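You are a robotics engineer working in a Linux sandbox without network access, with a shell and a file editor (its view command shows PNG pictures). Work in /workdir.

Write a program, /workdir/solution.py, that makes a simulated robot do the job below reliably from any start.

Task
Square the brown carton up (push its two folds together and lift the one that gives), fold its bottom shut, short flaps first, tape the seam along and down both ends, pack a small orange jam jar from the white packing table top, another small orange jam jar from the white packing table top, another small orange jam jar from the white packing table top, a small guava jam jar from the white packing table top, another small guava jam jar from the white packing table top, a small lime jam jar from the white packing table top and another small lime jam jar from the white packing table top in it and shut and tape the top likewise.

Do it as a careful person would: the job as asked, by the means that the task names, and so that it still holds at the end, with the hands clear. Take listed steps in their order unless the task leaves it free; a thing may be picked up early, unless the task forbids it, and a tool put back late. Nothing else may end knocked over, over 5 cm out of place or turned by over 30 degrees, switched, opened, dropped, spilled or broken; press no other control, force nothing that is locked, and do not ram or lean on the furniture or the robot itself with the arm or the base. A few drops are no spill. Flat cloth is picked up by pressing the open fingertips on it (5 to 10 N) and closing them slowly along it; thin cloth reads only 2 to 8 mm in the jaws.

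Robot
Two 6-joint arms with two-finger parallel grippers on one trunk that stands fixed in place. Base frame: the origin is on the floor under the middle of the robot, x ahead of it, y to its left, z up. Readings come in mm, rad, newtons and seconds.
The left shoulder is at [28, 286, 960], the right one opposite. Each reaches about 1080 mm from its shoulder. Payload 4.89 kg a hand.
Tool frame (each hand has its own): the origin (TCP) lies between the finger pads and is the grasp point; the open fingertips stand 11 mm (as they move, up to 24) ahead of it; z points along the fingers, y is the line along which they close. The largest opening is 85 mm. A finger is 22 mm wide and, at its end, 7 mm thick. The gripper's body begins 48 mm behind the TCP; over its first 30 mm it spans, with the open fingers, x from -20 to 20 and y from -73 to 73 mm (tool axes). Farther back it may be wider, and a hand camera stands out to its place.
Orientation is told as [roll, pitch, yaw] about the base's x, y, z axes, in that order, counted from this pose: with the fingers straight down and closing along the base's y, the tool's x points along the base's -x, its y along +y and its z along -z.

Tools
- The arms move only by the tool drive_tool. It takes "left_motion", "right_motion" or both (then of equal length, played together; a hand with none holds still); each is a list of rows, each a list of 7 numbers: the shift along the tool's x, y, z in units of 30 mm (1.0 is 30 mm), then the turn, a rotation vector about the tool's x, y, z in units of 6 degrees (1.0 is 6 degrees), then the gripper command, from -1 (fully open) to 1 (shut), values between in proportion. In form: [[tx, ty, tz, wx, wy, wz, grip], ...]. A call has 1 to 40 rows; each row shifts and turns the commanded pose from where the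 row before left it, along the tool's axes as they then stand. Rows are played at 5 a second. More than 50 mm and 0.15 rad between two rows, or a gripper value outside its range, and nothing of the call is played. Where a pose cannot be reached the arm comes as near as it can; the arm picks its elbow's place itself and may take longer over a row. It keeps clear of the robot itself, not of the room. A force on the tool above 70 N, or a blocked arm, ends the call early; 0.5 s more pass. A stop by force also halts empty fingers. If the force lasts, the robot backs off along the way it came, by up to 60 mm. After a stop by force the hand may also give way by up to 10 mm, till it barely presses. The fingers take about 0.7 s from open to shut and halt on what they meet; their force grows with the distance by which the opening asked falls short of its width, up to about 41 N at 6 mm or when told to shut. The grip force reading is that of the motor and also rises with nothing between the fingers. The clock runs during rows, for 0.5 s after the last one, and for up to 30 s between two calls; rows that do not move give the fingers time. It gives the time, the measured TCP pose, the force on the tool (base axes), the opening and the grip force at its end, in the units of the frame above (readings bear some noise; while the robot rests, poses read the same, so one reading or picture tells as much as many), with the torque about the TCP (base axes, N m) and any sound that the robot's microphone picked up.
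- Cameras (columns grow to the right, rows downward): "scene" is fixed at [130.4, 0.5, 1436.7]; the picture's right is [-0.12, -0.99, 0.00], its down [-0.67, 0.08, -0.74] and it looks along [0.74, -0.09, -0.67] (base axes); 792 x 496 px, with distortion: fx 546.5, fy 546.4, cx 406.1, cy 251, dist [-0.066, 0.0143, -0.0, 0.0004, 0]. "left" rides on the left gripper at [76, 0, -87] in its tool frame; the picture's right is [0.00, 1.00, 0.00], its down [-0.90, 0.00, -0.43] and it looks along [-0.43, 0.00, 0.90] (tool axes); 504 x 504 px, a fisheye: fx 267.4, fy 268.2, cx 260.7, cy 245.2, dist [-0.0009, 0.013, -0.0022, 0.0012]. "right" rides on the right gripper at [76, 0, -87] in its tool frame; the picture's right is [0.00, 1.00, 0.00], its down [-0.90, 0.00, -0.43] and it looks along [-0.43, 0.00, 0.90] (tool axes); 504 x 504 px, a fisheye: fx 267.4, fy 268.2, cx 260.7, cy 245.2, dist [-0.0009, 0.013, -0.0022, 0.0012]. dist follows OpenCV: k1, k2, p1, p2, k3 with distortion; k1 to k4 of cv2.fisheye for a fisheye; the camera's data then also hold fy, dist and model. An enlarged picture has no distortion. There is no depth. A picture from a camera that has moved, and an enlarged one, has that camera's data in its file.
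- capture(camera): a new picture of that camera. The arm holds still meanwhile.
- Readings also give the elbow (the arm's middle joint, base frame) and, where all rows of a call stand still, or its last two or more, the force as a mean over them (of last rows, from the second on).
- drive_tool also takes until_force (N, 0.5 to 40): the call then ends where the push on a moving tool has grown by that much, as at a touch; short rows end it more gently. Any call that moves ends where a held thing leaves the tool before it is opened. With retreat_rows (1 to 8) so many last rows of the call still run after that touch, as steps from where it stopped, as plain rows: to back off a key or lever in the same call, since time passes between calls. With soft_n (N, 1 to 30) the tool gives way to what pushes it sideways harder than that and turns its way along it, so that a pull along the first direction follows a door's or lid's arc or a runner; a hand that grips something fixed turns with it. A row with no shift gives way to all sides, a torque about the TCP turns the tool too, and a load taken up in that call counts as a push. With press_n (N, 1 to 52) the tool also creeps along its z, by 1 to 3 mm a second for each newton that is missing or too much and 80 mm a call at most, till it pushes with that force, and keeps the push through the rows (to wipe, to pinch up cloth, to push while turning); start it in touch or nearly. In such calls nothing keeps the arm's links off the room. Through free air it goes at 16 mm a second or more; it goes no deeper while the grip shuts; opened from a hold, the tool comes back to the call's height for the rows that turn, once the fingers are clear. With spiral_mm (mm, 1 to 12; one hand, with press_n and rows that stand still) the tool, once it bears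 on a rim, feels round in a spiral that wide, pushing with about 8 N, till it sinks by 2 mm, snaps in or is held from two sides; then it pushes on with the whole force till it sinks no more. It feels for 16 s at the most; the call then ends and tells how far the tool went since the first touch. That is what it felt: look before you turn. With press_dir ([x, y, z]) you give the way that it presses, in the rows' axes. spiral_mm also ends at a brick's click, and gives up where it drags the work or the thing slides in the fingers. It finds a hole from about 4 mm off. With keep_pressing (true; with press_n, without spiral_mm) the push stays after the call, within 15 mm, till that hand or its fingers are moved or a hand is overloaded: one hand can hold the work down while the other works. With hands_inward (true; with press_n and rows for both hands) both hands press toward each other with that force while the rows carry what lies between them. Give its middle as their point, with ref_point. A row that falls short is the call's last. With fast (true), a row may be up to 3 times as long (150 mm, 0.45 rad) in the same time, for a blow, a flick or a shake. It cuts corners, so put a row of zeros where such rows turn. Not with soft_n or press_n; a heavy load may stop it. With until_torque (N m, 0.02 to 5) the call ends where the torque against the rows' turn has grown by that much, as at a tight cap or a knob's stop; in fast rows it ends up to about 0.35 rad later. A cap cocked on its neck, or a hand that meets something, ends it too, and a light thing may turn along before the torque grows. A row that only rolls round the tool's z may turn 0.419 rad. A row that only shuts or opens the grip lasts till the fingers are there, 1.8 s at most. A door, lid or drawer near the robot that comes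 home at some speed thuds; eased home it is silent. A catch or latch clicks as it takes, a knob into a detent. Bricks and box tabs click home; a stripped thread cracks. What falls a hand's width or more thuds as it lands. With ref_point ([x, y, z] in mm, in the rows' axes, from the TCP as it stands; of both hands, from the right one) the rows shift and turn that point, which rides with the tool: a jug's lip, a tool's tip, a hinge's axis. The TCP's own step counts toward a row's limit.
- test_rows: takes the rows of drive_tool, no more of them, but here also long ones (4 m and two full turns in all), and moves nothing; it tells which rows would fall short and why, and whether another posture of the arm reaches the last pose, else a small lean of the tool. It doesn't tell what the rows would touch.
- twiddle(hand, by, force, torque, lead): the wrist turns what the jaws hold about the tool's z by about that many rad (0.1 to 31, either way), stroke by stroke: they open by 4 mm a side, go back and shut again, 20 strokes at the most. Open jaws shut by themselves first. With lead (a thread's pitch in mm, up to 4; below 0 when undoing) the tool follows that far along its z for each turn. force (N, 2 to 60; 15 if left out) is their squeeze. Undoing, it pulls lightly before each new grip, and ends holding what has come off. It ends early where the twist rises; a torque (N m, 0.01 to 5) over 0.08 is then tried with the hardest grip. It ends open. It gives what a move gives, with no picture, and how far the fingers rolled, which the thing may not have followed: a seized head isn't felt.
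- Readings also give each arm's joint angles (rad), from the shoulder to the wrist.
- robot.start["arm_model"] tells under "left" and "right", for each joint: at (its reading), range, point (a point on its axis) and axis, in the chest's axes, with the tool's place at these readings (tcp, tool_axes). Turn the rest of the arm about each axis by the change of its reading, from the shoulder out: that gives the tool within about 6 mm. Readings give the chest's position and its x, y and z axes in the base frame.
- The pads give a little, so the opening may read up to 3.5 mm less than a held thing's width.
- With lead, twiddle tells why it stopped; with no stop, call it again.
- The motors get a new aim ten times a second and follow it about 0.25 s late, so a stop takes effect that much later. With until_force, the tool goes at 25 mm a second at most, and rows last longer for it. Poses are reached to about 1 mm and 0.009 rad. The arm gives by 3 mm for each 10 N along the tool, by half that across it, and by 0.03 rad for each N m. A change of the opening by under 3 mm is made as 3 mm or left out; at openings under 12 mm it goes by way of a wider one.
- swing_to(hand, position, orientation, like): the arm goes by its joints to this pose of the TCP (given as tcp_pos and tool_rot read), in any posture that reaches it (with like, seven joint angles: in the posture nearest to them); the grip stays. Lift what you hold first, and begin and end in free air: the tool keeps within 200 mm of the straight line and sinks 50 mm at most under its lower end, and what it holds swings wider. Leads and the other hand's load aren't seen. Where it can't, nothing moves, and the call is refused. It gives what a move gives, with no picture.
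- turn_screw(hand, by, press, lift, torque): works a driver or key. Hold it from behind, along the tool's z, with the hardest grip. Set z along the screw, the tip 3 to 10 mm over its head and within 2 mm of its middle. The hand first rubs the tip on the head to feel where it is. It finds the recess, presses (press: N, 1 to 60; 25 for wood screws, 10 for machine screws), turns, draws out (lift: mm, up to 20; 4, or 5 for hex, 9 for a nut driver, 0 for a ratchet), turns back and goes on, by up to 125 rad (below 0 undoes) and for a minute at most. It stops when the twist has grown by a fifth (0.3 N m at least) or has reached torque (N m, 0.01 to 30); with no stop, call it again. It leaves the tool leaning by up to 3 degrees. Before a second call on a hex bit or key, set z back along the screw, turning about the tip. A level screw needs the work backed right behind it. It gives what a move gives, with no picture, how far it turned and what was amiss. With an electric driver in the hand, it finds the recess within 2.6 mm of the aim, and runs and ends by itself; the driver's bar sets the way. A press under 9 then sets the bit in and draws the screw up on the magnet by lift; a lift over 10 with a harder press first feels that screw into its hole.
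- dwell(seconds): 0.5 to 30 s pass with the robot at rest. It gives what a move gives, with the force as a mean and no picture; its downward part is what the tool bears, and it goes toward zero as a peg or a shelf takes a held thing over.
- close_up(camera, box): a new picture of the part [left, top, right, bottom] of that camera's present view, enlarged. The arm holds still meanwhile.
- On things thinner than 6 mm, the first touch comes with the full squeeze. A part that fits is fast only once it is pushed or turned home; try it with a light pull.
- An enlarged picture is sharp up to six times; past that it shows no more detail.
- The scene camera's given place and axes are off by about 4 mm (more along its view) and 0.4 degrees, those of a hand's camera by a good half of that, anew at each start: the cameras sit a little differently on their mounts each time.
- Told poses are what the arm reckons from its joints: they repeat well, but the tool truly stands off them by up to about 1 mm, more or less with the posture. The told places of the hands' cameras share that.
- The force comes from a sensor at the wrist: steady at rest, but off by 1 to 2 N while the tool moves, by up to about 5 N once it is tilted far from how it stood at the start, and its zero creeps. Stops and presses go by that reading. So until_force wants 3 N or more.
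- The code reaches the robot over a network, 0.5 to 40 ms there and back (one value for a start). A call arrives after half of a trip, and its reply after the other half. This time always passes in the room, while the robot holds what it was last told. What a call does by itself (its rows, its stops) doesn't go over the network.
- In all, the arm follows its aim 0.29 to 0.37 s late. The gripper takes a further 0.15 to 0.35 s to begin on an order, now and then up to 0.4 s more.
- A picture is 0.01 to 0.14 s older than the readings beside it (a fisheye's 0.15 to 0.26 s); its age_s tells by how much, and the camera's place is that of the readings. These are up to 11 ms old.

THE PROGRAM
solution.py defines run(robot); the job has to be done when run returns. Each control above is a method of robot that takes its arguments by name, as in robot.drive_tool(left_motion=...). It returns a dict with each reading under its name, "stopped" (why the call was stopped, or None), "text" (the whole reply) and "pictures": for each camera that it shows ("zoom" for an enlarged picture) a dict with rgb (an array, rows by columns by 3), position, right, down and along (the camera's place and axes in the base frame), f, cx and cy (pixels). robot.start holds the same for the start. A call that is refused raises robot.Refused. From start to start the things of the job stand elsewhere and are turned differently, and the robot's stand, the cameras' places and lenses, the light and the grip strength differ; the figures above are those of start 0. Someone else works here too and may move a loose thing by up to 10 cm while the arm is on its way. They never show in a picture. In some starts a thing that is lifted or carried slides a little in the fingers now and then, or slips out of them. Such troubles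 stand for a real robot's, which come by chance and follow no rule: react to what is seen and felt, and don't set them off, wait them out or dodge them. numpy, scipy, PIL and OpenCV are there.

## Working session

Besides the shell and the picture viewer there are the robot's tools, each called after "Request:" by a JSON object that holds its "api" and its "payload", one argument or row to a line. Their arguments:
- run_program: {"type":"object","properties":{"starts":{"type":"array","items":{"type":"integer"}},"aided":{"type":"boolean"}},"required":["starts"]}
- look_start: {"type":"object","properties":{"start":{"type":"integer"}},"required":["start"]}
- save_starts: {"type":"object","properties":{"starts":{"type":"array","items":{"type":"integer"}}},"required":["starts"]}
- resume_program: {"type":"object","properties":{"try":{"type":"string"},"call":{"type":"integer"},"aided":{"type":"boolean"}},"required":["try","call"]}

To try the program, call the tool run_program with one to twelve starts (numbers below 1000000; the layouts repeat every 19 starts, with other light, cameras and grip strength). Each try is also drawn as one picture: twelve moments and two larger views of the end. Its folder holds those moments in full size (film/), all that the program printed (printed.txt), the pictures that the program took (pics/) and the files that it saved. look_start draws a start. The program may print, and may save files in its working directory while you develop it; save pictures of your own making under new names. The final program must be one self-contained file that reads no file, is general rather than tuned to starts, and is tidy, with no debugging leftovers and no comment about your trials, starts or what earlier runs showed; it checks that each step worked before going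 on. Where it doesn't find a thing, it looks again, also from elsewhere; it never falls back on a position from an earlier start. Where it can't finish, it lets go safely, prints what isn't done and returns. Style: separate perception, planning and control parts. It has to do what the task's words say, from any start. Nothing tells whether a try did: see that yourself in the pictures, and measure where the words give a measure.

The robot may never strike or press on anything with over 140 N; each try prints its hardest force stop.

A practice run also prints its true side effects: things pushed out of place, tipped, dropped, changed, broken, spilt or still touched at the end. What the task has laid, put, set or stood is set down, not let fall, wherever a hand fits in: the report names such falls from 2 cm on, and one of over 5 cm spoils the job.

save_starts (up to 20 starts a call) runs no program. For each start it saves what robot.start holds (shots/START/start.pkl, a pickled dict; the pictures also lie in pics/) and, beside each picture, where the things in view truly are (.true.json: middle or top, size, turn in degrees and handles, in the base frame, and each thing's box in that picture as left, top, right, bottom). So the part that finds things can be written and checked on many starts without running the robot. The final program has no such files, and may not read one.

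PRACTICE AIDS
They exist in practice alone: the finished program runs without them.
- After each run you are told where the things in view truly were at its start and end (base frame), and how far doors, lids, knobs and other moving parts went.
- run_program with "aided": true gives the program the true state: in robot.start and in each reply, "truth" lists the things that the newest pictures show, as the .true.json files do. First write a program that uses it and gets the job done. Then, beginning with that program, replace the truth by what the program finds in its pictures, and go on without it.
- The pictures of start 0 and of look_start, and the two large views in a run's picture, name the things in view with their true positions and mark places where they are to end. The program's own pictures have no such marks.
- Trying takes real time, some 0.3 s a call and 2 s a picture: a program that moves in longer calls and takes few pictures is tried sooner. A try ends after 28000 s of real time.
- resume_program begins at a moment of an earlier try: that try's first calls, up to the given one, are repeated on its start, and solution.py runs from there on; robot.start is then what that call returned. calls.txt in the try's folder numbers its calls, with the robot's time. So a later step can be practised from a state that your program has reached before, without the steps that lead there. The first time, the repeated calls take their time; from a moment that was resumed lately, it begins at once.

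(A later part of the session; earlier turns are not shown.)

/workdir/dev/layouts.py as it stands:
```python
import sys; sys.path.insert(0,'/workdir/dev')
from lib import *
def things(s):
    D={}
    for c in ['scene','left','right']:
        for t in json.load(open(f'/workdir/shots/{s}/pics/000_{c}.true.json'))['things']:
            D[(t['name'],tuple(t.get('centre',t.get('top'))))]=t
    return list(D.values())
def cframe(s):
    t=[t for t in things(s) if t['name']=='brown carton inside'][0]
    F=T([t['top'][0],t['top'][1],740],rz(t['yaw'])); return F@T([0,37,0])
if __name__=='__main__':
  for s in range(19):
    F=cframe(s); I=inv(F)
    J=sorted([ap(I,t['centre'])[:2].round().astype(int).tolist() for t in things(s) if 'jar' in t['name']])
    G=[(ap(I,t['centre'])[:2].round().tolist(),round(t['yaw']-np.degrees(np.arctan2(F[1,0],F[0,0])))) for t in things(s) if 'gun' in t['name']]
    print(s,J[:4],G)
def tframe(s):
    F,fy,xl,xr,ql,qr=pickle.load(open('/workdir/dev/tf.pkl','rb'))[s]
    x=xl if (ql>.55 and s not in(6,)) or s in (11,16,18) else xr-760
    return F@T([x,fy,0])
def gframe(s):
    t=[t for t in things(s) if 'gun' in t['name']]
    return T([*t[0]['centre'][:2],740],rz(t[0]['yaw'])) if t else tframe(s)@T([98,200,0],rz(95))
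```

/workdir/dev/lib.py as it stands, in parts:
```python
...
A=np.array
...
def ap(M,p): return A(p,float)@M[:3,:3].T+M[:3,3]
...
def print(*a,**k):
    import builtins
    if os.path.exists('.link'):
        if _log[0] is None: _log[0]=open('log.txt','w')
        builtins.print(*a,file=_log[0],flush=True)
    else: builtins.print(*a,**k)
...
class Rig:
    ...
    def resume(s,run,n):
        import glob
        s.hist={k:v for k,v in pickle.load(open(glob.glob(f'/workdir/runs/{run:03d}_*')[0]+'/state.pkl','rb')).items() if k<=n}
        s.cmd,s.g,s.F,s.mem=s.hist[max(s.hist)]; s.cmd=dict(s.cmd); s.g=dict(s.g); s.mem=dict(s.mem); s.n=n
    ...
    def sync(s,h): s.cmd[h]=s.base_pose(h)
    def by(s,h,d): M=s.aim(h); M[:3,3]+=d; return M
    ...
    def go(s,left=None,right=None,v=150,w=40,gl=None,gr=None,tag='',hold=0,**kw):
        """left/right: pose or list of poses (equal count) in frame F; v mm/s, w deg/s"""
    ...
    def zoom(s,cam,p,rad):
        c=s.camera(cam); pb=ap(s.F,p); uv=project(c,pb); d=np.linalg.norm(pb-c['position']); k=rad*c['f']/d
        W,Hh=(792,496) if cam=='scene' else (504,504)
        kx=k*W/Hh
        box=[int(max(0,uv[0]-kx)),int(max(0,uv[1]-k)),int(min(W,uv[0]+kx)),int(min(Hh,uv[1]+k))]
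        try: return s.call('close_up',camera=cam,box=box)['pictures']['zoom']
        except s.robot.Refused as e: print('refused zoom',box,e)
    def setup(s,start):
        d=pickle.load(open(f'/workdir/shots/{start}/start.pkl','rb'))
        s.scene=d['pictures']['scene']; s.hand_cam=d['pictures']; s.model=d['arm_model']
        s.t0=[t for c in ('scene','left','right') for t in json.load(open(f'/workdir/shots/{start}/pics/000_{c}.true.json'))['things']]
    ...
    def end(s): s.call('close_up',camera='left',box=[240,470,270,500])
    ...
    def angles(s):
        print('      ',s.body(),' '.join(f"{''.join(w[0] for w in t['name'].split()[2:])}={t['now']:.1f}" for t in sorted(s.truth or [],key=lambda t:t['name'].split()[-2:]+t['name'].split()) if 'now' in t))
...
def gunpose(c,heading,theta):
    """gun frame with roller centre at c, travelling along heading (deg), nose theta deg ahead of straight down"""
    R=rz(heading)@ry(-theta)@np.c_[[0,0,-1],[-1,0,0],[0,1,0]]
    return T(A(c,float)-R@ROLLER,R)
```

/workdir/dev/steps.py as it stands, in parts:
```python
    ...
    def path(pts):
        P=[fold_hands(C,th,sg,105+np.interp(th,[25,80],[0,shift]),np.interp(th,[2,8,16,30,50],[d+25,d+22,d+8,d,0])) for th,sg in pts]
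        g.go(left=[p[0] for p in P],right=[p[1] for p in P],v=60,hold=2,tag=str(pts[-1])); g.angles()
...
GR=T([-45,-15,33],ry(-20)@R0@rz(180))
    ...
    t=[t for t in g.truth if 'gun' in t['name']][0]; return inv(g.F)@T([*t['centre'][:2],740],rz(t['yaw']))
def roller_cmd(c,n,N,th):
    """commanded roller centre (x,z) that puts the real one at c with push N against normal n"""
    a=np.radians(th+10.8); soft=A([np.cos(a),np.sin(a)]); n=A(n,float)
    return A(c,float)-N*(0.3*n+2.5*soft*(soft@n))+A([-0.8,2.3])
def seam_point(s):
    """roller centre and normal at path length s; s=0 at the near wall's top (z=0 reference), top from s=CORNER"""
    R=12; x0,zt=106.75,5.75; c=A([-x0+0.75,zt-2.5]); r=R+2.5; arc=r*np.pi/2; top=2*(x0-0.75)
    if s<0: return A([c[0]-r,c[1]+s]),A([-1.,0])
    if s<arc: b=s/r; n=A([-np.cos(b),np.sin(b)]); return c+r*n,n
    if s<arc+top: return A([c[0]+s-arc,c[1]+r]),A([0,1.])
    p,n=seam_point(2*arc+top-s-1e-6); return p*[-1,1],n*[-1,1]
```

View /workdir/view/m.png

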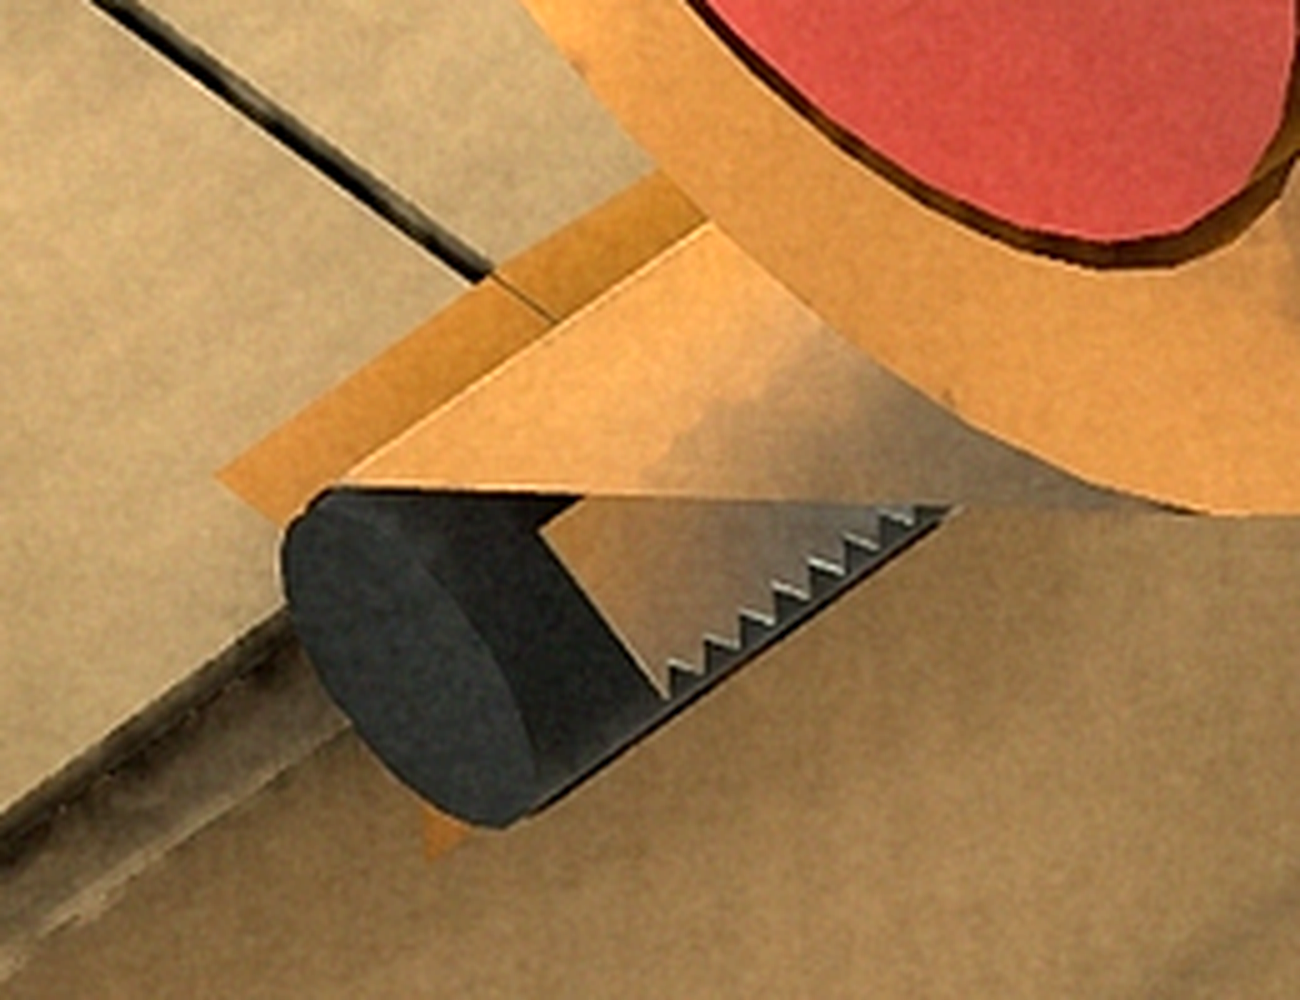

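```bash
cd /workdir
cat > solution.py <<'E'
import sys,time; sys.path.insert(0,'/workdir/dev')
from steps import *
def run(robot):
    g=Rig(robot); g.setup(12); g.resume(18,84); K=g.mem['K']; g.sync('right')
    hand=lambda x,z,th: K@gunpose([x,0,z],0,th)@GR
    def near(x=-110,z=-20,r=80): g.zoom('scene',ap(K,[x,0,z]),r)
    def t(x,z,th,hold=1):
        r=g.go(left=hand(x,z,th),v=20,w=20,hold=hold,tag=str((x,z,th))); return 'rip' in r['text']
    for a in [(-114,-2,20,15),(-114,-2,13),(-113,-2,13),(-113,0,13),(-113,2,13),(-113,4,13),(-113,6,13),(-112,7,10),(-111,8,8),(-110,9,6)]:
        if t(*a): break
    near(); g.angles()
    g.go(left=hand(-116,-15,20),v=20,hold=1)
    g.go(left=hand(-150,20,0),v=20,hold=1); near()
    g.go(left=hand(-150,60,-30),v=20,hold=1); near()
    g.end()
E
```

```text
(no output)
```

Request:
{"api": "resume_program", "payload": {
  "try": "018_start12",
  "call": 84,
  "aided": true
}}

```text
start 12: the program ran to its end; ended at 172 s after 17 calls; force stops 0; side effects: parcel back bottom is still touched; parcel front bottom is still touched; parcel gun is still touched; picture: runs/022_start12/film.png
truly, at the start (base frame, mm): brown carton middle [582.0, 14.0, 742.0], turned -35.0 degrees; small orange jam jar middle [832.0, -280.0, 766.0], turned -36.0 degrees; brown carton inside top [560.0, -16.0, 813.0], turned -35.0 degrees; small orange jam jar middle [811.0, -145.0, 766.0], turned -53.0 degrees; small orange jam jar middle [767.0, -218.0, 766.0], turned -56.0 degrees; small guava jam jar middle [903.0, -209.0, 766.0], turned -46.0 degrees; small guava jam jar middle [848.0, -90.0, 766.0], turned -47.0 degrees; small lime jam jar middle [899.0, -42.0, 766.0], turned -34.0 degrees; small lime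 jam jar middle [975.0, -122.0, 766.0], turned -31.0 degrees; brown carton back bottom flap middle [650.0, -131.0, 751.0], turned to 0.0 degrees (shut 90.0, open 0.0); red tape gun middle [492.0, 234.0, 769.0], turned 50.0 degrees; brown carton left top flap middle [596.0, 96.0, 748.0], turned to 0.0 degrees (shut 90.0, open 0.0); brown carton front top flap middle [627.0, 78.0, 742.0], turned to 0.0 degrees (shut 90.0, open 0.0); brown carton left wall middle [553.0, 34.0, 748.0], turned to 2.0 degrees (shut 90.0, open 0.0); brown carton back wall middle [696.0, -67.0, 751.0], turned to 178.0 degrees (shut 90.0, open 0.0); brown carton front bottom flap middle [536.0, -50.0, 742.0], turned to 0.0 degrees (shut 90.0, open 0.0)
truly, at the end (base frame, mm): brown carton middle [676.0, -51.0, 854.0], turned 40.0 degrees; small orange jam jar middle [832.0, -280.0, 766.0], turned -36.0 degrees; brown carton inside top [629.0, 3.0, 891.0], turned 40.0 degrees; small orange jam jar middle [767.0, -218.0, 766.0], turned -56.0 degrees; small guava jam jar middle [903.0, -209.0, 766.0], turned -46.0 degrees; small guava jam jar middle [848.0, -90.0, 766.0], turned -47.0 degrees; small lime jam jar middle [899.0, -42.0, 766.0], turned -34.0 degrees; brown carton front bottom flap middle [653.0, -24.0, 899.0], turned to 87.0 degrees (shut 90.0, open 0.0); brown carton back bottom flap middle [607.0, 32.0, 899.0], turned to 87.5 degrees (shut 90.0, open 0.0); red tape gun middle [532.0, -81.0, 1101.0], turned -128.0 degrees; brown carton back wall middle [584.0, 59.0, 854.0], turned to 90.5 degrees (shut 90.0, open 0.0); brown carton left bottom flap middle [576.0, -42.0, 894.0], turned to 89.5 degrees (shut 90.0, open 0.0); brown carton front top flap middle [676.0, -51.0, 775.0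], turned to 0.6 degrees (shut 90.0, open 0.0); brown carton left wall middle [548.0, -65.0, 854.0], turned to 89.5 degrees (shut 90.0, open 0.0); brown carton back top flap middle [584.0, 58.0, 775.0], turned to 1.5 degrees (shut 90.0, open 0.0); brown carton left top flap middle [548.0, -65.0, 779.0], turned to 0.0 degrees (shut 90.0, open 0.0)
truly, parts that move: brown carton back bottom flap turns from 90 (shut) to 0 (open) degrees: 0 at the start, 0 to 90.3 on the way, 87.5 at the end; brown carton left top flap turns from 90 (shut) to 0 (open) degrees: 0 at the start, 0 to 0 on the way, 0 at the end; brown carton front top flap turns from 90 (shut) to 0 (open) degrees: 0 at the start, 0 to 0.6 on the way, 0.6 at the end; brown carton left wall turns from 90 (shut) to 0 (open) degrees: 2 at the start, 2 to 89.6 on the way, 89.5 at the end; brown carton back wall turns from 90 (shut) to 0 (open) degrees: 178 at the start, 90.4 to 178 on the way, 90.5 at the end; brown carton front bottom flap turns from 90 (shut) to 0 (open) degrees: 0 at the start, 0 to 90.3 on the way, 87 at the end; brown carton left bottom flap turns from 90 (shut) to 0 (open) degrees: 90 at the start, 89.5 to 90 on the way, 89.5 at the end; brown carton back top flap turns from 90 (shut) to 0 (open) degrees: 1.5 at the start, 1.5 to 1.5 on the way, 1.5 at the end
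```

```bash
cd /workdir; ./lg 30; ./mz 2 790 -3:-1
```

```text
/workdir/runs/022_start12
[85] t=146 (-114, -2, 20) L p[330.3 -79.  315.1] f[-0.7 -1.6 -8.9] g22.1/40 R p[367.2 179.4 184. ] f[0.3 1.  7.1] g50.4/1
[86] t=148 (-114, -2, 13) L p[332.7 -58.8 326.3] f[-0.6 -2.2 -8.7] g22.1/40 R p[367.2 179.6 184. ] f[0.1 1.8 6.8] g50.4/2
[87] t=149 (-113, -2, 13) L p[332.7 -57.9 326.3] f[-0.9 -2.9 -9.1] g22.1/40 R p[367.2 179.6 184. ] f[-0.   1.6  6.9] g50.4/1
[88] t=150 (-113, 0, 13) L p[332.5 -57.9 327.4] f[-1.3 -2.5 -9.1] g22.1/40 R p[367.2 179.6 184. ] f[0.3 2.  6.8] g50.4/2
[89] t=151 (-113, 2, 13) L p[332.4 -57.9 329.8] f[-1.2 -2.6 -9.2] g22.1/40 R p[367.2 179.6 184. ] f[0.2 1.8 6.8] g50.4/1
[90] t=152 (-113, 4, 13) L p[332.5 -58.1 332.1] f[-0.8 -2.1 -9.3] g22.1/40 R p[367.2 179.6 184. ] f[0.1 2.  7. ] g50.4/1
[91] t=153 (-113, 6, 13) L p[332.  -58.  333.5] f[-0.8 -2.1 -8.7] g22.1/40 R p[367.2 179.6 184. ] f[0.4 1.8 7. ] g50.4/1
[92] t=155 (-112, 7, 10) L p[333.3 -47.5 339.2] f[-1.5 -3.3 -7.3] g22.1/40 R p[367.2 179.6 184. ] f[0.2 1.9 6.7] g50.4/1
[93] t=156 (-111, 8, 8) L p[334.  -41.3 342.3] f[-1.  -3.  -7.9] g22.1/40 R p[367.2 179.6 184. ] f[0.4 1.9 6.7] g50.4/1
[94] t=157 (-110, 9, 6) L p[334.4 -33.1 345.4] f[-0.8 -3.1 -7.4] g22.1/40 R p[367.2 179.7 184.1] f[0.1 2.2 6.9] g50.4/1
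       c[427.9 126.1 114. ] yaw85 tilt90 bw=90.5 bbf=87.6 fbf=87.2 lbf=89.5 lw=89.5 ftf=0.6
[96] t=161  L p[330.6 -80.8 302.1] f[-0.8  0.5 -8.3] g22.1/40 R p[367.2 179.9 184.2] f[-0.1  2.5  7.5] g50.4/0
[97] t=166  L p[332.7 -53.9 360.3] f[-0.3 -0.1 -9.1] g22.1/40 R p[367.2 179.9 184.2] f[0.1 2.2 7.3] g50.4/1
[99] t=172  L p[341.1  44.  393.5] f[-0.2 -1.2 -9.2] g22.1/39 R p[367.2 179.9 184.2] f[-0.1  2.4  7.3] g50.4/0
['131_zoom.png', '134_zoom.png']
```

View /workdir/view/m.png

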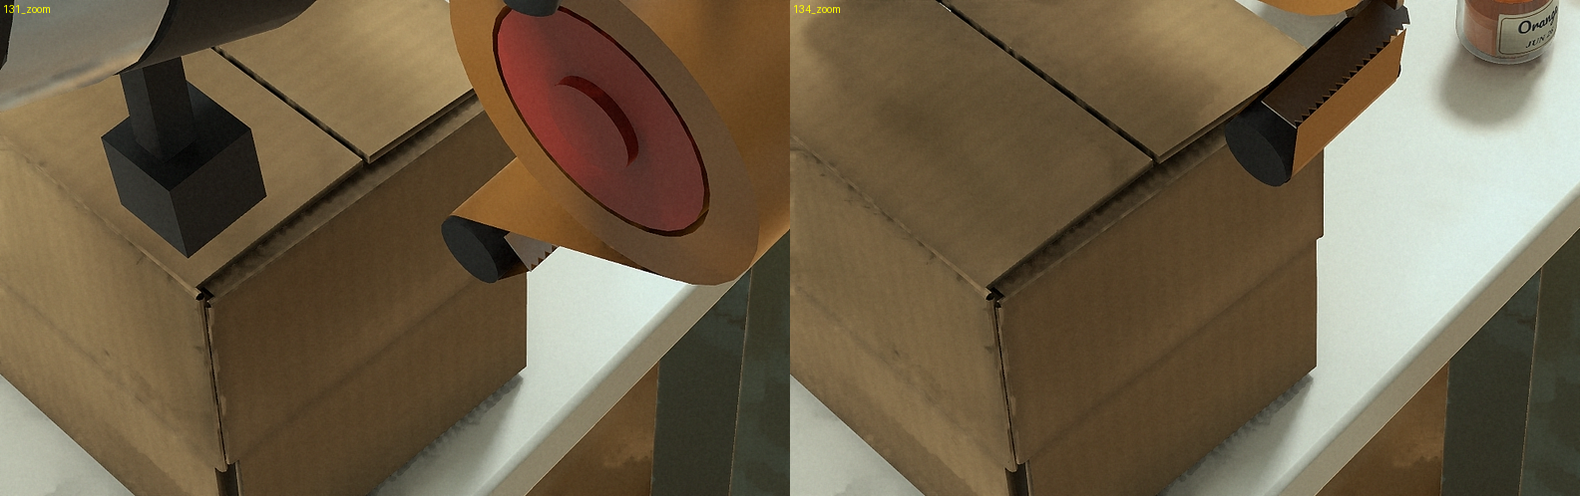

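```bash
cd /workdir; cat > solution.py <<'E'
import sys,time; sys.path.insert(0,'/workdir/dev')
from steps import *
def run(robot):
    g=Rig(robot); g.setup(12); g.resume(18,77); K=g.mem['K']
    hand=lambda x,z,th: K@gunpose([x,0,z],0,th)@GR
    def near(x=-110,z=-20,r=80): g.zoom('scene',ap(K,[x,0,z]),r)
    th=lambda s:np.interp(s,[0,23,40],[52,-25,-35])
    def at(s,N):
        c,n=seam_point(s); return hand(*roller_cmd(c,n,N,th(s)),th(s))
    g.go(left=at(-35,-10),hold=2,tag='free'); g.go(left=at(-35,7),v=20,hold=2,tag='on')
    for s in (-25,-15,-8,0):
        g.go(left=at(s,7),v=25,w=15,hold=1,tag=f's{s}')
    for s in (4,8,12,16,20,24,32,45,60):
        g.go(left=[at(s-2,7),at(s,7)],v=50,w=20,hold=1,tag=f's{s}')
    near(-90,0); g.angles()
    g.end()
E
```

```text
(no output)
```

Request:
{"api": "resume_program", "payload": {
  "try": "018_start12",
  "call": 77,
  "aided": true
}}

```text
start 12: the program ran to its end; ended at 160 s after 17 calls; force stops 0; side effects: parcel back bottom is still touched; parcel front bottom is still touched; parcel gun is still touched; picture: runs/023_start12/film.png
truly, at the start (base frame, mm): brown carton middle [582.0, 14.0, 742.0], turned -35.0 degrees; small orange jam jar middle [832.0, -280.0, 766.0], turned -36.0 degrees; brown carton inside top [560.0, -16.0, 813.0], turned -35.0 degrees; small orange jam jar middle [811.0, -145.0, 766.0], turned -53.0 degrees; small orange jam jar middle [767.0, -218.0, 766.0], turned -56.0 degrees; small guava jam jar middle [903.0, -209.0, 766.0], turned -46.0 degrees; small guava jam jar middle [848.0, -90.0, 766.0], turned -47.0 degrees; small lime jam jar middle [899.0, -42.0, 766.0], turned -34.0 degrees; small lime jam jar middle [975.0, -122.0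, 766.0], turned -31.0 degrees; brown carton back bottom flap middle [650.0, -131.0, 751.0], turned to 0.0 degrees (shut 90.0, open 0.0); red tape gun middle [492.0, 234.0, 769.0], turned 50.0 degrees; brown carton left top flap middle [596.0, 96.0, 748.0], turned to 0.0 degrees (shut 90.0, open 0.0); brown carton front top flap middle [627.0, 78.0, 742.0], turned to 0.0 degrees (shut 90.0, open 0.0); brown carton left wall middle [553.0, 34.0, 748.0], turned to 2.0 degrees (shut 90.0, open 0.0); brown carton back wall middle [696.0, -67.0, 751.0], turned to 178.0 degrees (shut 90.0, open 0.0); brown carton front bottom flap middle [536.0, -50.0, 742.0], turned to 0.0 degrees (shut 90.0, open 0.0)
truly, at the end (base frame, mm): brown carton middle [676.0, -52.0, 854.0], turned 40.0 degrees; small orange jam jar middle [832.0, -280.0, 766.0], turned -36.0 degrees; brown carton inside top [629.0, 3.0, 891.0], turned 40.0 degrees; small orange jam jar middle [811.0, -145.0, 766.0], turned -53.0 degrees; small orange jam jar middle [767.0, -218.0, 766.0], turned -56.0 degrees; small guava jam jar middle [903.0, -209.0, 766.0], turned -46.0 degrees; small guava jam jar middle [848.0, -90.0, 766.0], turned -47.0 degrees; small lime jam jar middle [975.0, -122.0, 766.0], turned -31.0 degrees; brown carton front bottom flap middle [653.0, -25.0, 897.0], turned to 90.3 degrees (shut 90.0, open 0.0); brown carton back bottom flap middle [607.0, 31.0, 897.0], turned to 90.3 degrees (shut 90.0, open 0.0); red tape gun middle [610.0, -18.0, 1055.0], turned -129.0 degrees; brown carton back wall middle [584.0, 59.0, 854.0], turned to 90.5 degrees (shut 90.0, open 0.0); brown carton left bottom flap middle [575.0, -43.0, 893.0], turned to 90.0 degrees (shut 90.0, open 0.0); brown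 carton front top flap middle [675.0, -51.0, 775.0], turned to 0.6 degrees (shut 90.0, open 0.0); brown carton left wall middle [548.0, -65.0, 854.0], turned to 89.5 degrees (shut 90.0, open 0.0); brown carton back top flap middle [584.0, 58.0, 775.0], turned to 1.5 degrees (shut 90.0, open 0.0)
truly, parts that move: brown carton back bottom flap turns from 90 (shut) to 0 (open) degrees: 0 at the start, 0 to 90.3 on the way, 90.3 at the end; brown carton left top flap turns from 90 (shut) to 0 (open) degrees: 0 at the start, 0 to 0 on the way, 0 at the end; brown carton front top flap turns from 90 (shut) to 0 (open) degrees: 0 at the start, 0 to 0.6 on the way, 0.6 at the end; brown carton left wall turns from 90 (shut) to 0 (open) degrees: 2 at the start, 2 to 89.5 on the way, 89.5 at the end; brown carton back wall turns from 90 (shut) to 0 (open) degrees: 178 at the start, 90.5 to 178 on the way, 90.5 at the end; brown carton front bottom flap turns from 90 (shut) to 0 (open) degrees: 0 at the start, 0 to 90.3 on the way, 90.3 at the end; brown carton right bottom flap turns from 90 (shut) to 0 (open) degrees: 90 at the start, 90 to 90 on the way, 90 at the end; brown carton right wall turns from 90 (shut) to 0 (open) degrees: 89.5 at the start, 89.5 to 89.5 on the way, 89.5 at the end
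```

```bash
cd /workdir; ./lg 30; ./mz 1 790 -2:-1
```

```text
/workdir/runs/023_start12
[78] t=136 free L p[ 323.3 -165.3  200.8] f[-0.6  0.8 -8.6] g22.1/40 R p[367.2 179.3 181. ] f[-0.1  2.6 12.7] g50.4/1
[79] t=138 on L p[ 323.9 -153.1  218.6] f[-1.4 -5.2 -9. ] g22.1/40 R p[367.3 179.5 180.9] f[ 0.4  4.5 12. ] g50.9/1
[80] t=139 s-25 L p[ 323.7 -153.   227.5] f[-1.3 -4.4 -9.6] g22.1/40 R p[367.3 179.5 180.9] f[-0.1  4.3 12.1] g50.9/2
[81] t=140 s-15 L p[ 323.9 -153.1  237.6] f[-2.2 -4.3 -9.7] g22.1/40 R p[367.2 179.6 180.9] f[ 0.1  3.9 12.1] g50.9/2
[82] t=142 s-8 L p[ 324.2 -153.   245.3] f[-1.7 -4.8 -8.9] g22.1/40 R p[367.2 179.6 180.9] f[-0.   4.5 12.2] g50.9/2
[83] t=143 s0 L p[ 324.  -151.3  253.4] f[-0.6 -0.8 -7.7] g22.1/40 R p[367.2 179.6 180.9] f[ 0.4  4.2 11.9] g50.9/2
[84] t=145 s4 L p[ 326.3 -124.8  291.5] f[-0.9  0.6 -8.8] g22.1/40 R p[367.3 179.5 180.9] f[-0.4  4.2 12.2] g50.9/1
[85] t=147 s8 L p[329.5 -90.4 323.3] f[-0.8  0.8 -8.8] g22.1/40 R p[367.3 179.5 180.9] f[-0.   4.2 12.4] g50.9/1
[86] t=149 s12 L p[333.4 -49.9 346.2] f[-0.8 -0.  -9. ] g22.1/40 R p[367.3 179.5 180.9] f[-0.1  3.8 12. ] g50.9/2
[87] t=151 s16 L p[338.   -4.8 358.8] f[-0.6 -0.6 -8.2] g22.1/39 R p[367.3 179.5 180.9] f[-0.4  4.  12.1] g50.9/1
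[88] t=153 s20 L p[342.4  41.9 359.8] f[-0.4 -0.6 -9.1] g22.1/39 R p[367.3 179.5 180.9] f[-0.4  4.  12.3] g50.9/2
[89] t=155 s24 L p[345.2  79.7 353.8] f[-0.6 -1.6 -7.3] g22.1/40 R p[367.2 179.4 180.9] f[ 0.2  3.9 12. ] g50.9/2
[90] t=156 s32 L p[347.2 103.8 350. ] f[-0.3 -1.6 -1.6] g22.1/40 R p[367.2 179.4 180.9] f[-0.1  3.7 12.1] g50.9/1
[91] t=158 s45 L p[350.  131.9 342.9] f[-0.6 -2.1 -2.5] g22.1/40 R p[367.2 179.4 180.9] f[ 0.1  3.8 12. ] g50.9/1
[92] t=160 s60 L p[351.6 146.  342.8] f[-1.1 -3.8 -2.6] g22.1/40 R p[367.3 179.5 180.9] f[ 0.4  4.1 11.7] g50.4/1
       c[427.9 126.1 114. ] yaw85 tilt90 bw=90.5 bbf=90.3 fbf=90.3 lbf=90.0 lw=89.5 ftf=0.6
['125_zoom.png']
```

View /workdir/view/m.png

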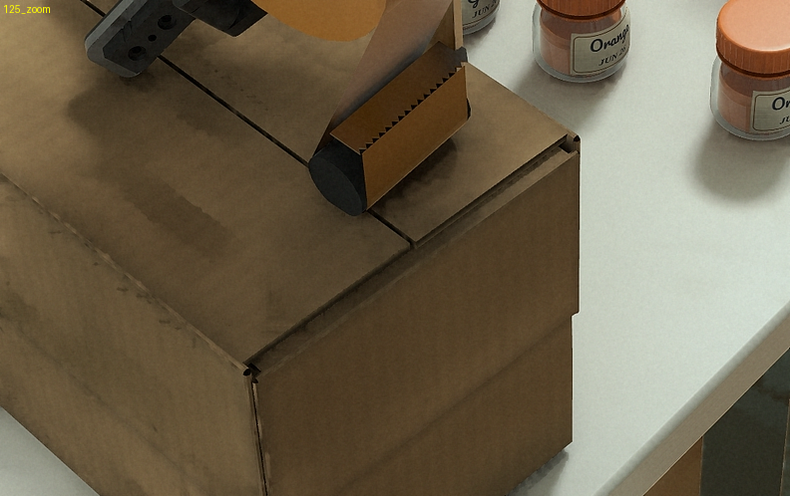

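```bash
cd /workdir; python3 - <<'E'
s=open('dev/steps.py').read()
s=s[:s.index('def roller_cmd')]
s+='''def roller_cmd(c,n,N,th):
    """commanded roller centre (x,z) that puts the real one at c with push N against normal n"""
    a=np.radians(th+10); soft=A([np.cos(a),np.sin(a)]); n=A(n,float); t=np.radians(th)
    off=2*A([np.sin(t),-np.cos(t)])-2.9*A([np.cos(t),np.sin(t)])
    return A(c,float)-N*(0.3*n+1.6*soft*(soft@n))-off
S1=12*np.radians(25); S2=S1+8.3; S3=S2+12*np.radians(65); SEND=2*S3+210
def seam_point(s):
    """roller centre and normal at path length s; s=0 at the near wall's top edge, S3 at the start of the top"""
    nn=lambda b:A([-np.cos(b),np.sin(b)]); p1=A([-108.5,-1.75]); p2=A([-105,5.75])
    if s<0: return p1+[-12,s],nn(0)
    if s<S1: return p1+12*nn(s/12),nn(s/12)
    if s<S2: return p1+(p2-p1)*(s-S1)/8.3+12*nn(S1/12),nn(S1/12)
    if s<S3: b=(s-8.3)/12; return p2+12*nn(b),nn(b)
    if s<=SEND/2: return p2+[s-S3,12],A([0,1.])
    p,n=seam_point(SEND-s); return p*[-1,1],n*[-1,1]
'''
open('dev/steps.py','w').write(s)
E
cat > solution.py <<'E'
import sys,time; sys.path.insert(0,'/workdir/dev')
from steps import *
def run(robot):
    g=Rig(robot); g.setup(12); g.resume(18,77); K=g.mem['K']
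    hand=lambda x,z,th: K@gunpose([x,0,z],0,th)@GR
    def near(x=-110,z=-20,r=80): g.zoom('scene',ap(K,[x,0,z]),r)
    th=lambda s:np.interp(s,[-25,10,40],[0,-25,-35])
    def at(s,N):
        c,n=seam_point(s); return hand(*roller_cmd(c,n,N,th(s)),th(s))
    Nf=lambda s:np.interp(s,[10,28],[4.5,7])
    g.go(left=at(-35,-4),hold=2,tag='free'); g.go(left=at(-35,4.5),v=20,hold=2,tag='on')
    p=-35
    for s in (-20,-8,0,5,10,15,20,25,32,45,60):
        g.go(left=[at(x,Nf(x)) for x in np.linspace(p,s,3)[1:]],v=35,w=15,hold=1,tag=f's{s}'); p=s
    near(-90,0); g.angles()
    g.end()
E
```

```text
(no output)
```

Request:
{"api": "resume_program", "payload": {
  "try": "018_start12",
  "call": 77,
  "aided": true
}}

```text
start 12: the program ran to its end; ended at 154 s after 15 calls; force stops 0; side effects: parcel back bottom is still touched; parcel front bottom is still touched; parcel gun is still touched; picture: runs/024_start12/film.png
truly, at the start (base frame, mm): brown carton middle [582.0, 14.0, 742.0], turned -35.0 degrees; small orange jam jar middle [832.0, -280.0, 766.0], turned -36.0 degrees; brown carton inside top [560.0, -16.0, 813.0], turned -35.0 degrees; small orange jam jar middle [811.0, -145.0, 766.0], turned -53.0 degrees; small orange jam jar middle [767.0, -218.0, 766.0], turned -56.0 degrees; small guava jam jar middle [903.0, -209.0, 766.0], turned -46.0 degrees; small guava jam jar middle [848.0, -90.0, 766.0], turned -47.0 degrees; small lime jam jar middle [899.0, -42.0, 766.0], turned -34.0 degrees; small lime jam jar middle [975.0, -122.0, 766.0], turned -31.0 degrees; brown carton back bottom flap middle [650.0, -131.0, 751.0], turned to 0.0 degrees (shut 90.0, open 0.0); red tape gun middle [492.0, 234.0, 769.0],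 turned 50.0 degrees; brown carton left top flap middle [596.0, 96.0, 748.0], turned to 0.0 degrees (shut 90.0, open 0.0); brown carton front top flap middle [627.0, 78.0, 742.0], turned to 0.0 degrees (shut 90.0, open 0.0); brown carton left wall middle [553.0, 34.0, 748.0], turned to 2.0 degrees (shut 90.0, open 0.0); brown carton back wall middle [696.0, -67.0, 751.0], turned to 178.0 degrees (shut 90.0, open 0.0); brown carton front bottom flap middle [536.0, -50.0, 742.0], turned to 0.0 degrees (shut 90.0, open 0.0)
truly, at the end (base frame, mm): brown carton middle [676.0, -52.0, 854.0], turned 40.0 degrees; small orange jam jar middle [832.0, -280.0, 766.0], turned -36.0 degrees; brown carton inside top [629.0, 3.0, 891.0], turned 40.0 degrees; small orange jam jar middle [811.0, -145.0, 766.0], turned -53.0 degrees; small orange jam jar middle [767.0, -218.0, 766.0], turned -56.0 degrees; small guava jam jar middle [903.0, -209.0, 766.0], turned -46.0 degrees; small guava jam jar middle [848.0, -90.0, 766.0], turned -47.0 degrees; small lime jam jar middle [975.0, -122.0, 766.0], turned -31.0 degrees; brown carton front bottom flap middle [653.0, -25.0, 897.0], turned to 90.3 degrees (shut 90.0, open 0.0); brown carton back bottom flap middle [607.0, 31.0, 897.0], turned to 90.3 degrees (shut 90.0, open 0.0); red tape gun middle [608.0, -18.0, 1054.0], turned -129.0 degrees; brown carton back wall middle [583.0, 58.0, 854.0], turned to 90.5 degrees (shut 90.0, open 0.0); brown carton left bottom flap middle [575.0, -43.0, 893.0], turned to 90.0 degrees (shut 90.0, open 0.0); brown carton front top flap middle [675.0, -52.0, 775.0], turned to 0.6 degrees (shut 90.0, open 0.0); brown carton left wall middle [548.0, -66.0, 854.0], turned to 89.5 degrees (shut 90.0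, open 0.0); brown carton back top flap middle [584.0, 58.0, 775.0], turned to 1.6 degrees (shut 90.0, open 0.0)
truly, parts that move: brown carton back bottom flap turns from 90 (shut) to 0 (open) degrees: 0 at the start, 0 to 90.3 on the way, 90.3 at the end; brown carton left top flap turns from 90 (shut) to 0 (open) degrees: 0 at the start, 0 to 0 on the way, 0 at the end; brown carton front top flap turns from 90 (shut) to 0 (open) degrees: 0 at the start, 0 to 0.6 on the way, 0.6 at the end; brown carton left wall turns from 90 (shut) to 0 (open) degrees: 2 at the start, 2 to 89.5 on the way, 89.5 at the end; brown carton back wall turns from 90 (shut) to 0 (open) degrees: 178 at the start, 90.5 to 178 on the way, 90.5 at the end; brown carton front bottom flap turns from 90 (shut) to 0 (open) degrees: 0 at the start, 0 to 90.3 on the way, 90.3 at the end; brown carton right bottom flap turns from 90 (shut) to 0 (open) degrees: 90 at the start, 90 to 90 on the way, 90 at the end; brown carton right wall turns from 90 (shut) to 0 (open) degrees: 89.5 at the start, 89.5 to 89.5 on the way, 89.5 at the end
```

```bash
cd /workdir; ./lg 30; ./mz 1 790 -2:-1
```

```text
/workdir/runs/024_start12
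[78] t=136 free L p[335.6 -27.6 304.5] f[-0.4 -0.6 -8.8] g22.1/40 R p[367.2 179.3 181. ] f[-0.3  2.5 12.4] g50.4/1
[79] t=138 on L p[336.7 -13.3 306.7] f[-1.2 -4.7 -8.9] g22.1/40 R p[367.2 179.3 181. ] f[-0.   3.3 12.6] g50.4/1
[80] t=139 s-20 L p[337.3  -2.  322.5] f[-0.9 -4.5 -8.7] g22.1/40 R p[367.2 179.3 181. ] f[-0.5  3.3 12.2] g50.4/2
[81] t=141 s-8 L p[339.9  26.9 334.4] f[-0.9 -4.6 -8.4] g22.1/40 R p[367.3 179.4 180.9] f[-0.1  4.  12.3] g50.9/2
[82] t=143 s0 L p[341.4  45.5 339.7] f[-0.8 -4.9 -9. ] g22.1/40 R p[367.3 179.4 180.9] f[ 0.4  3.7 12.3] g50.9/2
[83] t=144 s5 L p[342.5  58.5 342.5] f[-0.8 -4.3 -8. ] g22.1/40 R p[367.3 179.4 180.9] f[ 0.4  4.  11.9] g50.9/2
[84] t=146 s10 L p[343.9  72.2 344.4] f[-0.4 -4.7 -6.3] g22.1/40 R p[367.3 179.4 180.9] f[-0.2  3.7 12.2] g50.9/2
[85] t=147 s15 L p[344.5  80.6 346.9] f[-1.1 -3.  -4.8] g22.1/40 R p[367.3 179.4 180.9] f[ 0.2  3.2 12.2] g50.9/2
[86] t=148 s20 L p[346.   88.8 347.4] f[-0.9 -4.6 -6.1] g22.1/40 R p[367.3 179.4 180.9] f[-0.1  3.8 12. ] g50.9/2
[87] t=149 s25 L p[346.5  95.2 347.6] f[-0.8 -4.2 -5.2] g22.1/40 R p[367.3 179.4 180.9] f[-0.3  3.7 11.7] g50.9/2
[88] t=151 s32 L p[347.6 109.  346. ] f[-0.6 -1.4 -1.9] g22.1/40 R p[367.3 179.4 180.9] f[ 0.1  3.5 12. ] g50.9/2
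[89] t=152 s45 L p[349.4 130.5 342.2] f[-1.1 -2.3 -2.2] g22.1/40 R p[367.3 179.4 180.9] f[ 0.4  3.7 11.9] g50.9/1
[90] t=154 s60 L p[350.7 145.4 341.9] f[-0.3 -2.4 -0.7] g22.1/40 R p[367.2 179.4 180.9] f[ 0.1  3.7 11.7] g50.9/2
       c[427.9 126.1 114. ] yaw85 tilt90 bw=90.5 bbf=90.3 fbf=90.3 lbf=90.0 lw=89.5 ftf=0.6
['122_zoom.png']
```

View /workdir/view/m.png

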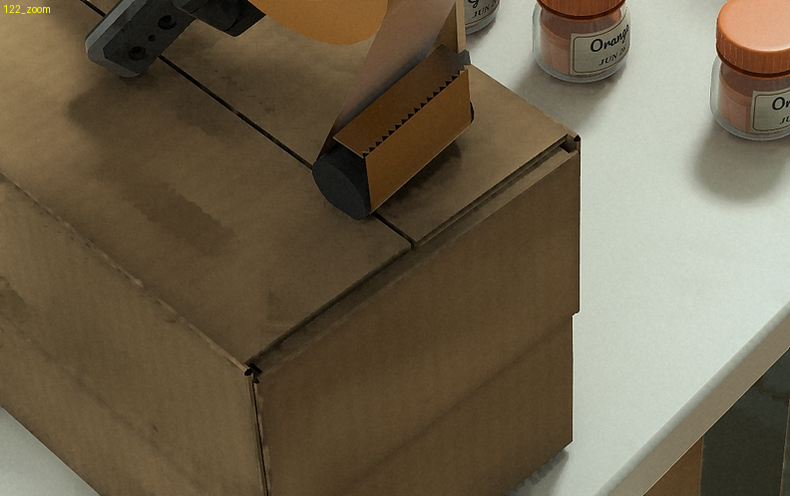

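```bash
cd /workdir
cat > solution.py <<'E'
import sys,time; sys.path.insert(0,'/workdir/dev')
from steps import *
def run(robot):
    g=Rig(robot); g.setup(12); g.resume(18,77); K=g.mem['K']
    hand=lambda x,z,th: K@gunpose([x,0,z],0,th)@GR
    def near(x=-110,z=-20,r=80): g.zoom('scene',ap(K,[x,0,z]),r)
    def at(s,N,th):
        c,n=seam_point(s); return hand(*roller_cmd(c,n,N,th),th)
    class Rip(Exception): pass
    def go(P,**k):
        r=g.go(left=P,**k)
        if 'rip' in r['text']: raise Rip()
    def trial(th,N,s0,s1,v=25):
        print('trial',th,N,s0,s1); g.verbose=False
        g.go(left=at(s0,-5,th)); g.verbose=True
        go(at(s0,N,th),v=20,hold=1)
        go([at(s,N,th) for s in np.linspace(s0,s1,10)[1:]],v=v,hold=1)
        g.verbose=False; go(at(s1,-8,th)); g.verbose=True
    def exact():
        print('exact'); g.go(left=hand(-130,-45,20)); x=-114; r=6.5
        go(hand(x,-45,20),v=15); go(hand(x,-2,20),v=25,hold=1)
        for a in (30,60): go([hand(-106.5-(r+1)*np.cos(np.radians(b)),3+r*np.sin(np.radians(b)),20-b/4.5) for b in (a-15,a)],v=20,hold=1)
        g.go(left=hand(-130,10,10))
    try:
        trial(-10,4.5,14,-25); trial(15,4.5,12,-35); trial(30,6,-35,12); trial(15,5,-35,12); exact()
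        g.go(right=g.by('right',[0,0,3]),hold=1); g.angles()
        trial(-10,4.5,-25,14); trial(15,5,-35,12); exact()
    except Rip: print('RIP')
    g.go(left=hand(-140,40,-20),v=40); near(); g.angles()
    g.end()
E
```

```text
(no output)
```

Request:
{"api": "resume_program", "payload": {
  "try": "018_start12",
  "call": 77,
  "aided": true
}}

```text
start 12: the program ran to its end; ended at 207 s after 40 calls; force stops 0; side effects: parcel back bottom is still touched; parcel front bottom is still touched; parcel gun is still touched; picture: runs/025_start12/film.png
truly, at the start (base frame, mm): brown carton middle [582.0, 14.0, 742.0], turned -35.0 degrees; small orange jam jar middle [832.0, -280.0, 766.0], turned -36.0 degrees; brown carton inside top [560.0, -16.0, 813.0], turned -35.0 degrees; small orange jam jar middle [811.0, -145.0, 766.0], turned -53.0 degrees; small orange jam jar middle [767.0, -218.0, 766.0], turned -56.0 degrees; small guava jam jar middle [903.0, -209.0, 766.0], turned -46.0 degrees; small guava jam jar middle [848.0, -90.0, 766.0], turned -47.0 degrees; small lime jam jar middle [899.0, -42.0, 766.0], turned -34.0 degrees; small lime jam jar middle [975.0, -122.0, 766.0], turned -31.0 degrees; brown carton back bottom flap middle [650.0, -131.0, 751.0], turned to 0.0 degrees (shut 90.0, open 0.0); red tape gun middle [492.0, 234.0, 769.0], turned 50.0 degrees; brown carton left top flap middle [596.0, 96.0, 748.0], turned to 0.0 degrees (shut 90.0, open 0.0); brown carton front top flap middle [627.0, 78.0, 742.0], turned to 0.0 degrees (shut 90.0, open 0.0); brown carton left wall middle [553.0, 34.0, 748.0], turned to 2.0 degrees (shut 90.0, open 0.0); brown carton back wall middle [696.0, -67.0, 751.0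], turned to 178.0 degrees (shut 90.0, open 0.0); brown carton front bottom flap middle [536.0, -50.0, 742.0], turned to 0.0 degrees (shut 90.0, open 0.0)
truly, at the end (base frame, mm): brown carton middle [676.0, -51.0, 854.0], turned 40.0 degrees; small orange jam jar middle [832.0, -280.0, 766.0], turned -36.0 degrees; brown carton inside top [629.0, 3.0, 891.0], turned 40.0 degrees; small orange jam jar middle [767.0, -218.0, 766.0], turned -56.0 degrees; small guava jam jar middle [903.0, -209.0, 766.0], turned -46.0 degrees; small lime jam jar middle [899.0, -42.0, 766.0], turned -34.0 degrees; brown carton front bottom flap middle [652.0, -24.0, 898.0], turned to 89.3 degrees (shut 90.0, open 0.0); brown carton back bottom flap middle [606.0, 32.0, 898.0], turned to 89.4 degrees (shut 90.0, open 0.0); red tape gun middle [522.0, -91.0, 1082.0], turned -123.0 degrees; brown carton back wall middle [583.0, 59.0, 854.0], turned to 90.5 degrees (shut 90.0, open 0.0); brown carton left bottom flap middle [575.0, -42.0, 893.0], turned to 89.6 degrees (shut 90.0, open 0.0); brown carton front top flap middle [675.0, -51.0, 775.0], turned to 0.2 degrees (shut 90.0, open 0.0); brown carton left wall middle [548.0, -65.0, 854.0], turned to 89.5 degrees (shut 90.0, open 0.0); brown carton back top flap middle [584.0, 58.0, 775.0], turned to 1.9 degrees (shut 90.0, open 0.0); brown carton left top flap middle [548.0, -65.0, 779.0], turned to 0.0 degrees (shut 90.0, open 0.0); carton leaflet middle [927.0, 168.0, 873.0], turned -39.0 degrees
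truly, parts that move: brown carton back bottom flap turns from 90 (shut) to 0 (open) degrees: 0 at the start, 0 to 90.3 on the way, 89.4 at the end; brown carton left top flap turns from 90 (shut) to 0 (open) degrees: 0 at the start, 0 to 0 on the way, 0 at the end; brown carton front top flap turns from 90 (shut) to 0 (open) degrees: 0 at the start, 0 to 0.2 on the way, 0.2 at the end; brown carton left wall turns from 90 (shut) to 0 (open) degrees: 2 at the start, 2 to 89.5 on the way, 89.5 at the end; brown carton back wall turns from 90 (shut) to 0 (open) degrees: 178 at the start, 90.5 to 178 on the way, 90.5 at the end; brown carton front bottom flap turns from 90 (shut) to 0 (open) degrees: 0 at the start, 0 to 90.3 on the way, 89.3 at the end; brown carton right bottom flap turns from 90 (shut) to 0 (open) degrees: 90 at the start, 89.6 to 90 on the way, 89.6 at the end; brown carton right wall turns from 90 (shut) to 0 (open) degrees: 89.5 at the start, 89.5 to 89.5 on the way, 89.5 at the end
```

```bash
cd /workdir; ./lg 60; ./mz 1 790 -2:-1
```

```text
/workdir/runs/025_start12
trial -10 4.5 14 -25
[79] t=138  L p[340.1  24.7 357. ] f[-0.8 -3.3 -4.7] g22.1/40 R p[367.2 179.2 181. ] f[-0.1  3.1 12.2] g50.4/2
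[80] t=140  L p[339.5  20.3 317.4] f[-1.1 -4.6 -8. ] g22.1/40 R p[367.2 179.3 181. ] f[-0.4  3.6 12. ] g50.4/1
trial 15 4.5 12 -35
[83] t=144  L p[332.8 -58.5 339.5] f[-0.7 -2.4 -5.4] g22.1/40 R p[367.2 179.3 181. ] f[ 0.4  3.3 12.2] g50.4/1
[84] t=148  L p[332.9 -61.7 291.8] f[-1.2 -4.  -8.9] g22.1/40 R p[367.2 179.3 180.9] f[-0.1  3.3 12.1] g50.4/2
trial 30 6 -35 12
[87] t=152  L p[ 329.  -104.5  267.8] f[-1.2 -4.  -9.2] g22.1/40 R p[367.2 179.3 181. ] f[-0.3  3.4 11.9] g50.4/1
[88] t=156  L p[ 328.9 -102.4  312.5] f[-0.8 -3.3 -4.8] g22.1/40 R p[367.2 179.3 180.9] f[ 0.4  3.3 11.9] g50.9/2
trial 15 5 -35 12
[91] t=160  L p[332.8 -61.5 292.5] f[-0.9 -4.5 -9.3] g22.1/40 R p[367.2 179.3 180.9] f[-0.   3.3 12.4] g50.4/1
[92] t=164  L p[332.7 -58.8 339.2] f[-0.9 -2.5 -5.4] g22.1/39 R p[367.2 179.3 180.9] f[-0.   3.7 12.2] g50.9/1
exact
[94] t=166  L p[329.3 -94.1 271.6] f[-0.5  0.2 -8.3] g22.1/40 R p[367.2 179.3 181. ] f[-0.9  3.9 12. ] g50.4/1
[95] t=168  L p[331.  -78.8 271.3] f[-1.2 -1.9 -8.5] g22.1/39 R p[367.2 179.3 181. ] f[-0.2  3.3 12.3] g50.4/1
[96] t=170  L p[330.9 -79.1 314.1] f[-1. -2. -9.] g22.1/39 R p[367.2 179.3 181. ] f[-0.4  3.6 12. ] g50.4/1
[97] t=173  L p[333.4 -58.8 332.7] f[-1.1 -2.1 -8.6] g22.1/40 R p[367.2 179.3 181. ] f[-0.2  3.5 12.1] g50.4/2
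[98] t=175  L p[335.1 -35.3 343.5] f[-1.4 -4.2 -7.7] g22.1/40 R p[367.2 179.4 180.9] f[-0.1  3.5 12. ] g50.4/1
[99] t=176  L p[332.3 -64.9 341.1] f[-0.6  0.3 -9.1] g22.1/40 R p[367.2 179.3 181. ] f[-0.4  3.5 12.2] g50.4/2
[100] t=177  L p[332.4 -64.7 341.1] f[-0.6  0.3 -8.9] g22.1/40 R p[366.9 179.5 181.6] f[-0.6  4.   7.7] g50.4/0
       c[427.2 125.4 114. ] yaw85 tilt90 bw=90.5 bbf=89.9 fbf=89.8 lbf=89.7 rbf=89.7 rw=89.5
trial -10 4.5 -25 14
[102] t=181  L p[340.6  19.9 317.6] f[-1.2 -5.  -8.7] g22.1/40 R p[367.2 179.6 181.8] f[-0.1  4.2  7.4] g50.4/1
[103] t=183  L p[340.8  24.2 355.9] f[-0.6 -3.3 -6.3] g22.1/40 R p[367.2 179.6 181.8] f[-0.1  4.1  7.8] g50.4/1
trial 15 5 -35 12
[106] t=188  L p[333.  -61.8 292.2] f[-1.3 -4.3 -9.2] g22.1/40 R p[366.5 179.7 182.3] f[0.9 4.  7.3] g50.4/1
[107] t=192  L p[332.7 -58.6 339.4] f[-0.9 -2.8 -5.2] g22.1/40 R p[366.5 179.7 182.4] f[1.3 4.7 7.5] g50.4/1
exact
[109] t=194  L p[329.4 -94.  271.6] f[-0.8  0.5 -8.5] g22.1/40 R p[366.4 179.6 182.4] f[0.1 4.1 7.5] g50.4/1
[110] t=195  L p[330.7 -78.9 271.7] f[-0.8 -1.6 -8.6] g22.1/40 R p[366.4 179.6 182.4] f[0.6 4.  7.5] g50.4/1
[111] t=198  L p[330.7 -78.5 313.8] f[-1.  -1.7 -9.4] g22.1/40 R p[366.4 179.6 182.4] f[0.6 4.  7.8] g50.4/1
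[112] t=200  L p[332.9 -58.6 332.8] f[-0.6 -2.6 -9. ] g22.1/40 R p[366.4 179.6 182.4] f[0.5 4.2 7.7] g50.4/0
[113] t=203  L p[334.8 -35.2 343.5] f[-0.4 -4.5 -7.2] g22.1/40 R p[366.7 179.6 182.3] f[-0.4  4.1  9. ] g50.4/0
[114] t=204  L p[332.4 -64.9 340.8] f[-0.8  0.2 -8.8] g22.1/40 R p[366.7 179.6 182.2] f[-0.6  3.7  8.8] g50.4/1
[115] t=207  L p[340.9  23.4 380.6] f[-0.8 -1.1 -9.5] g22.1/40 R p[366.7 179.6 182.1] f[-0.6  2.8  9. ] g50.4/0
       c[427.2 126.8 114. ] yaw85 tilt90 bw=90.5 bbf=89.4 fbf=89.3 lbf=89.6 lw=89.5 ftf=0.2
['152_zoom.png']
```

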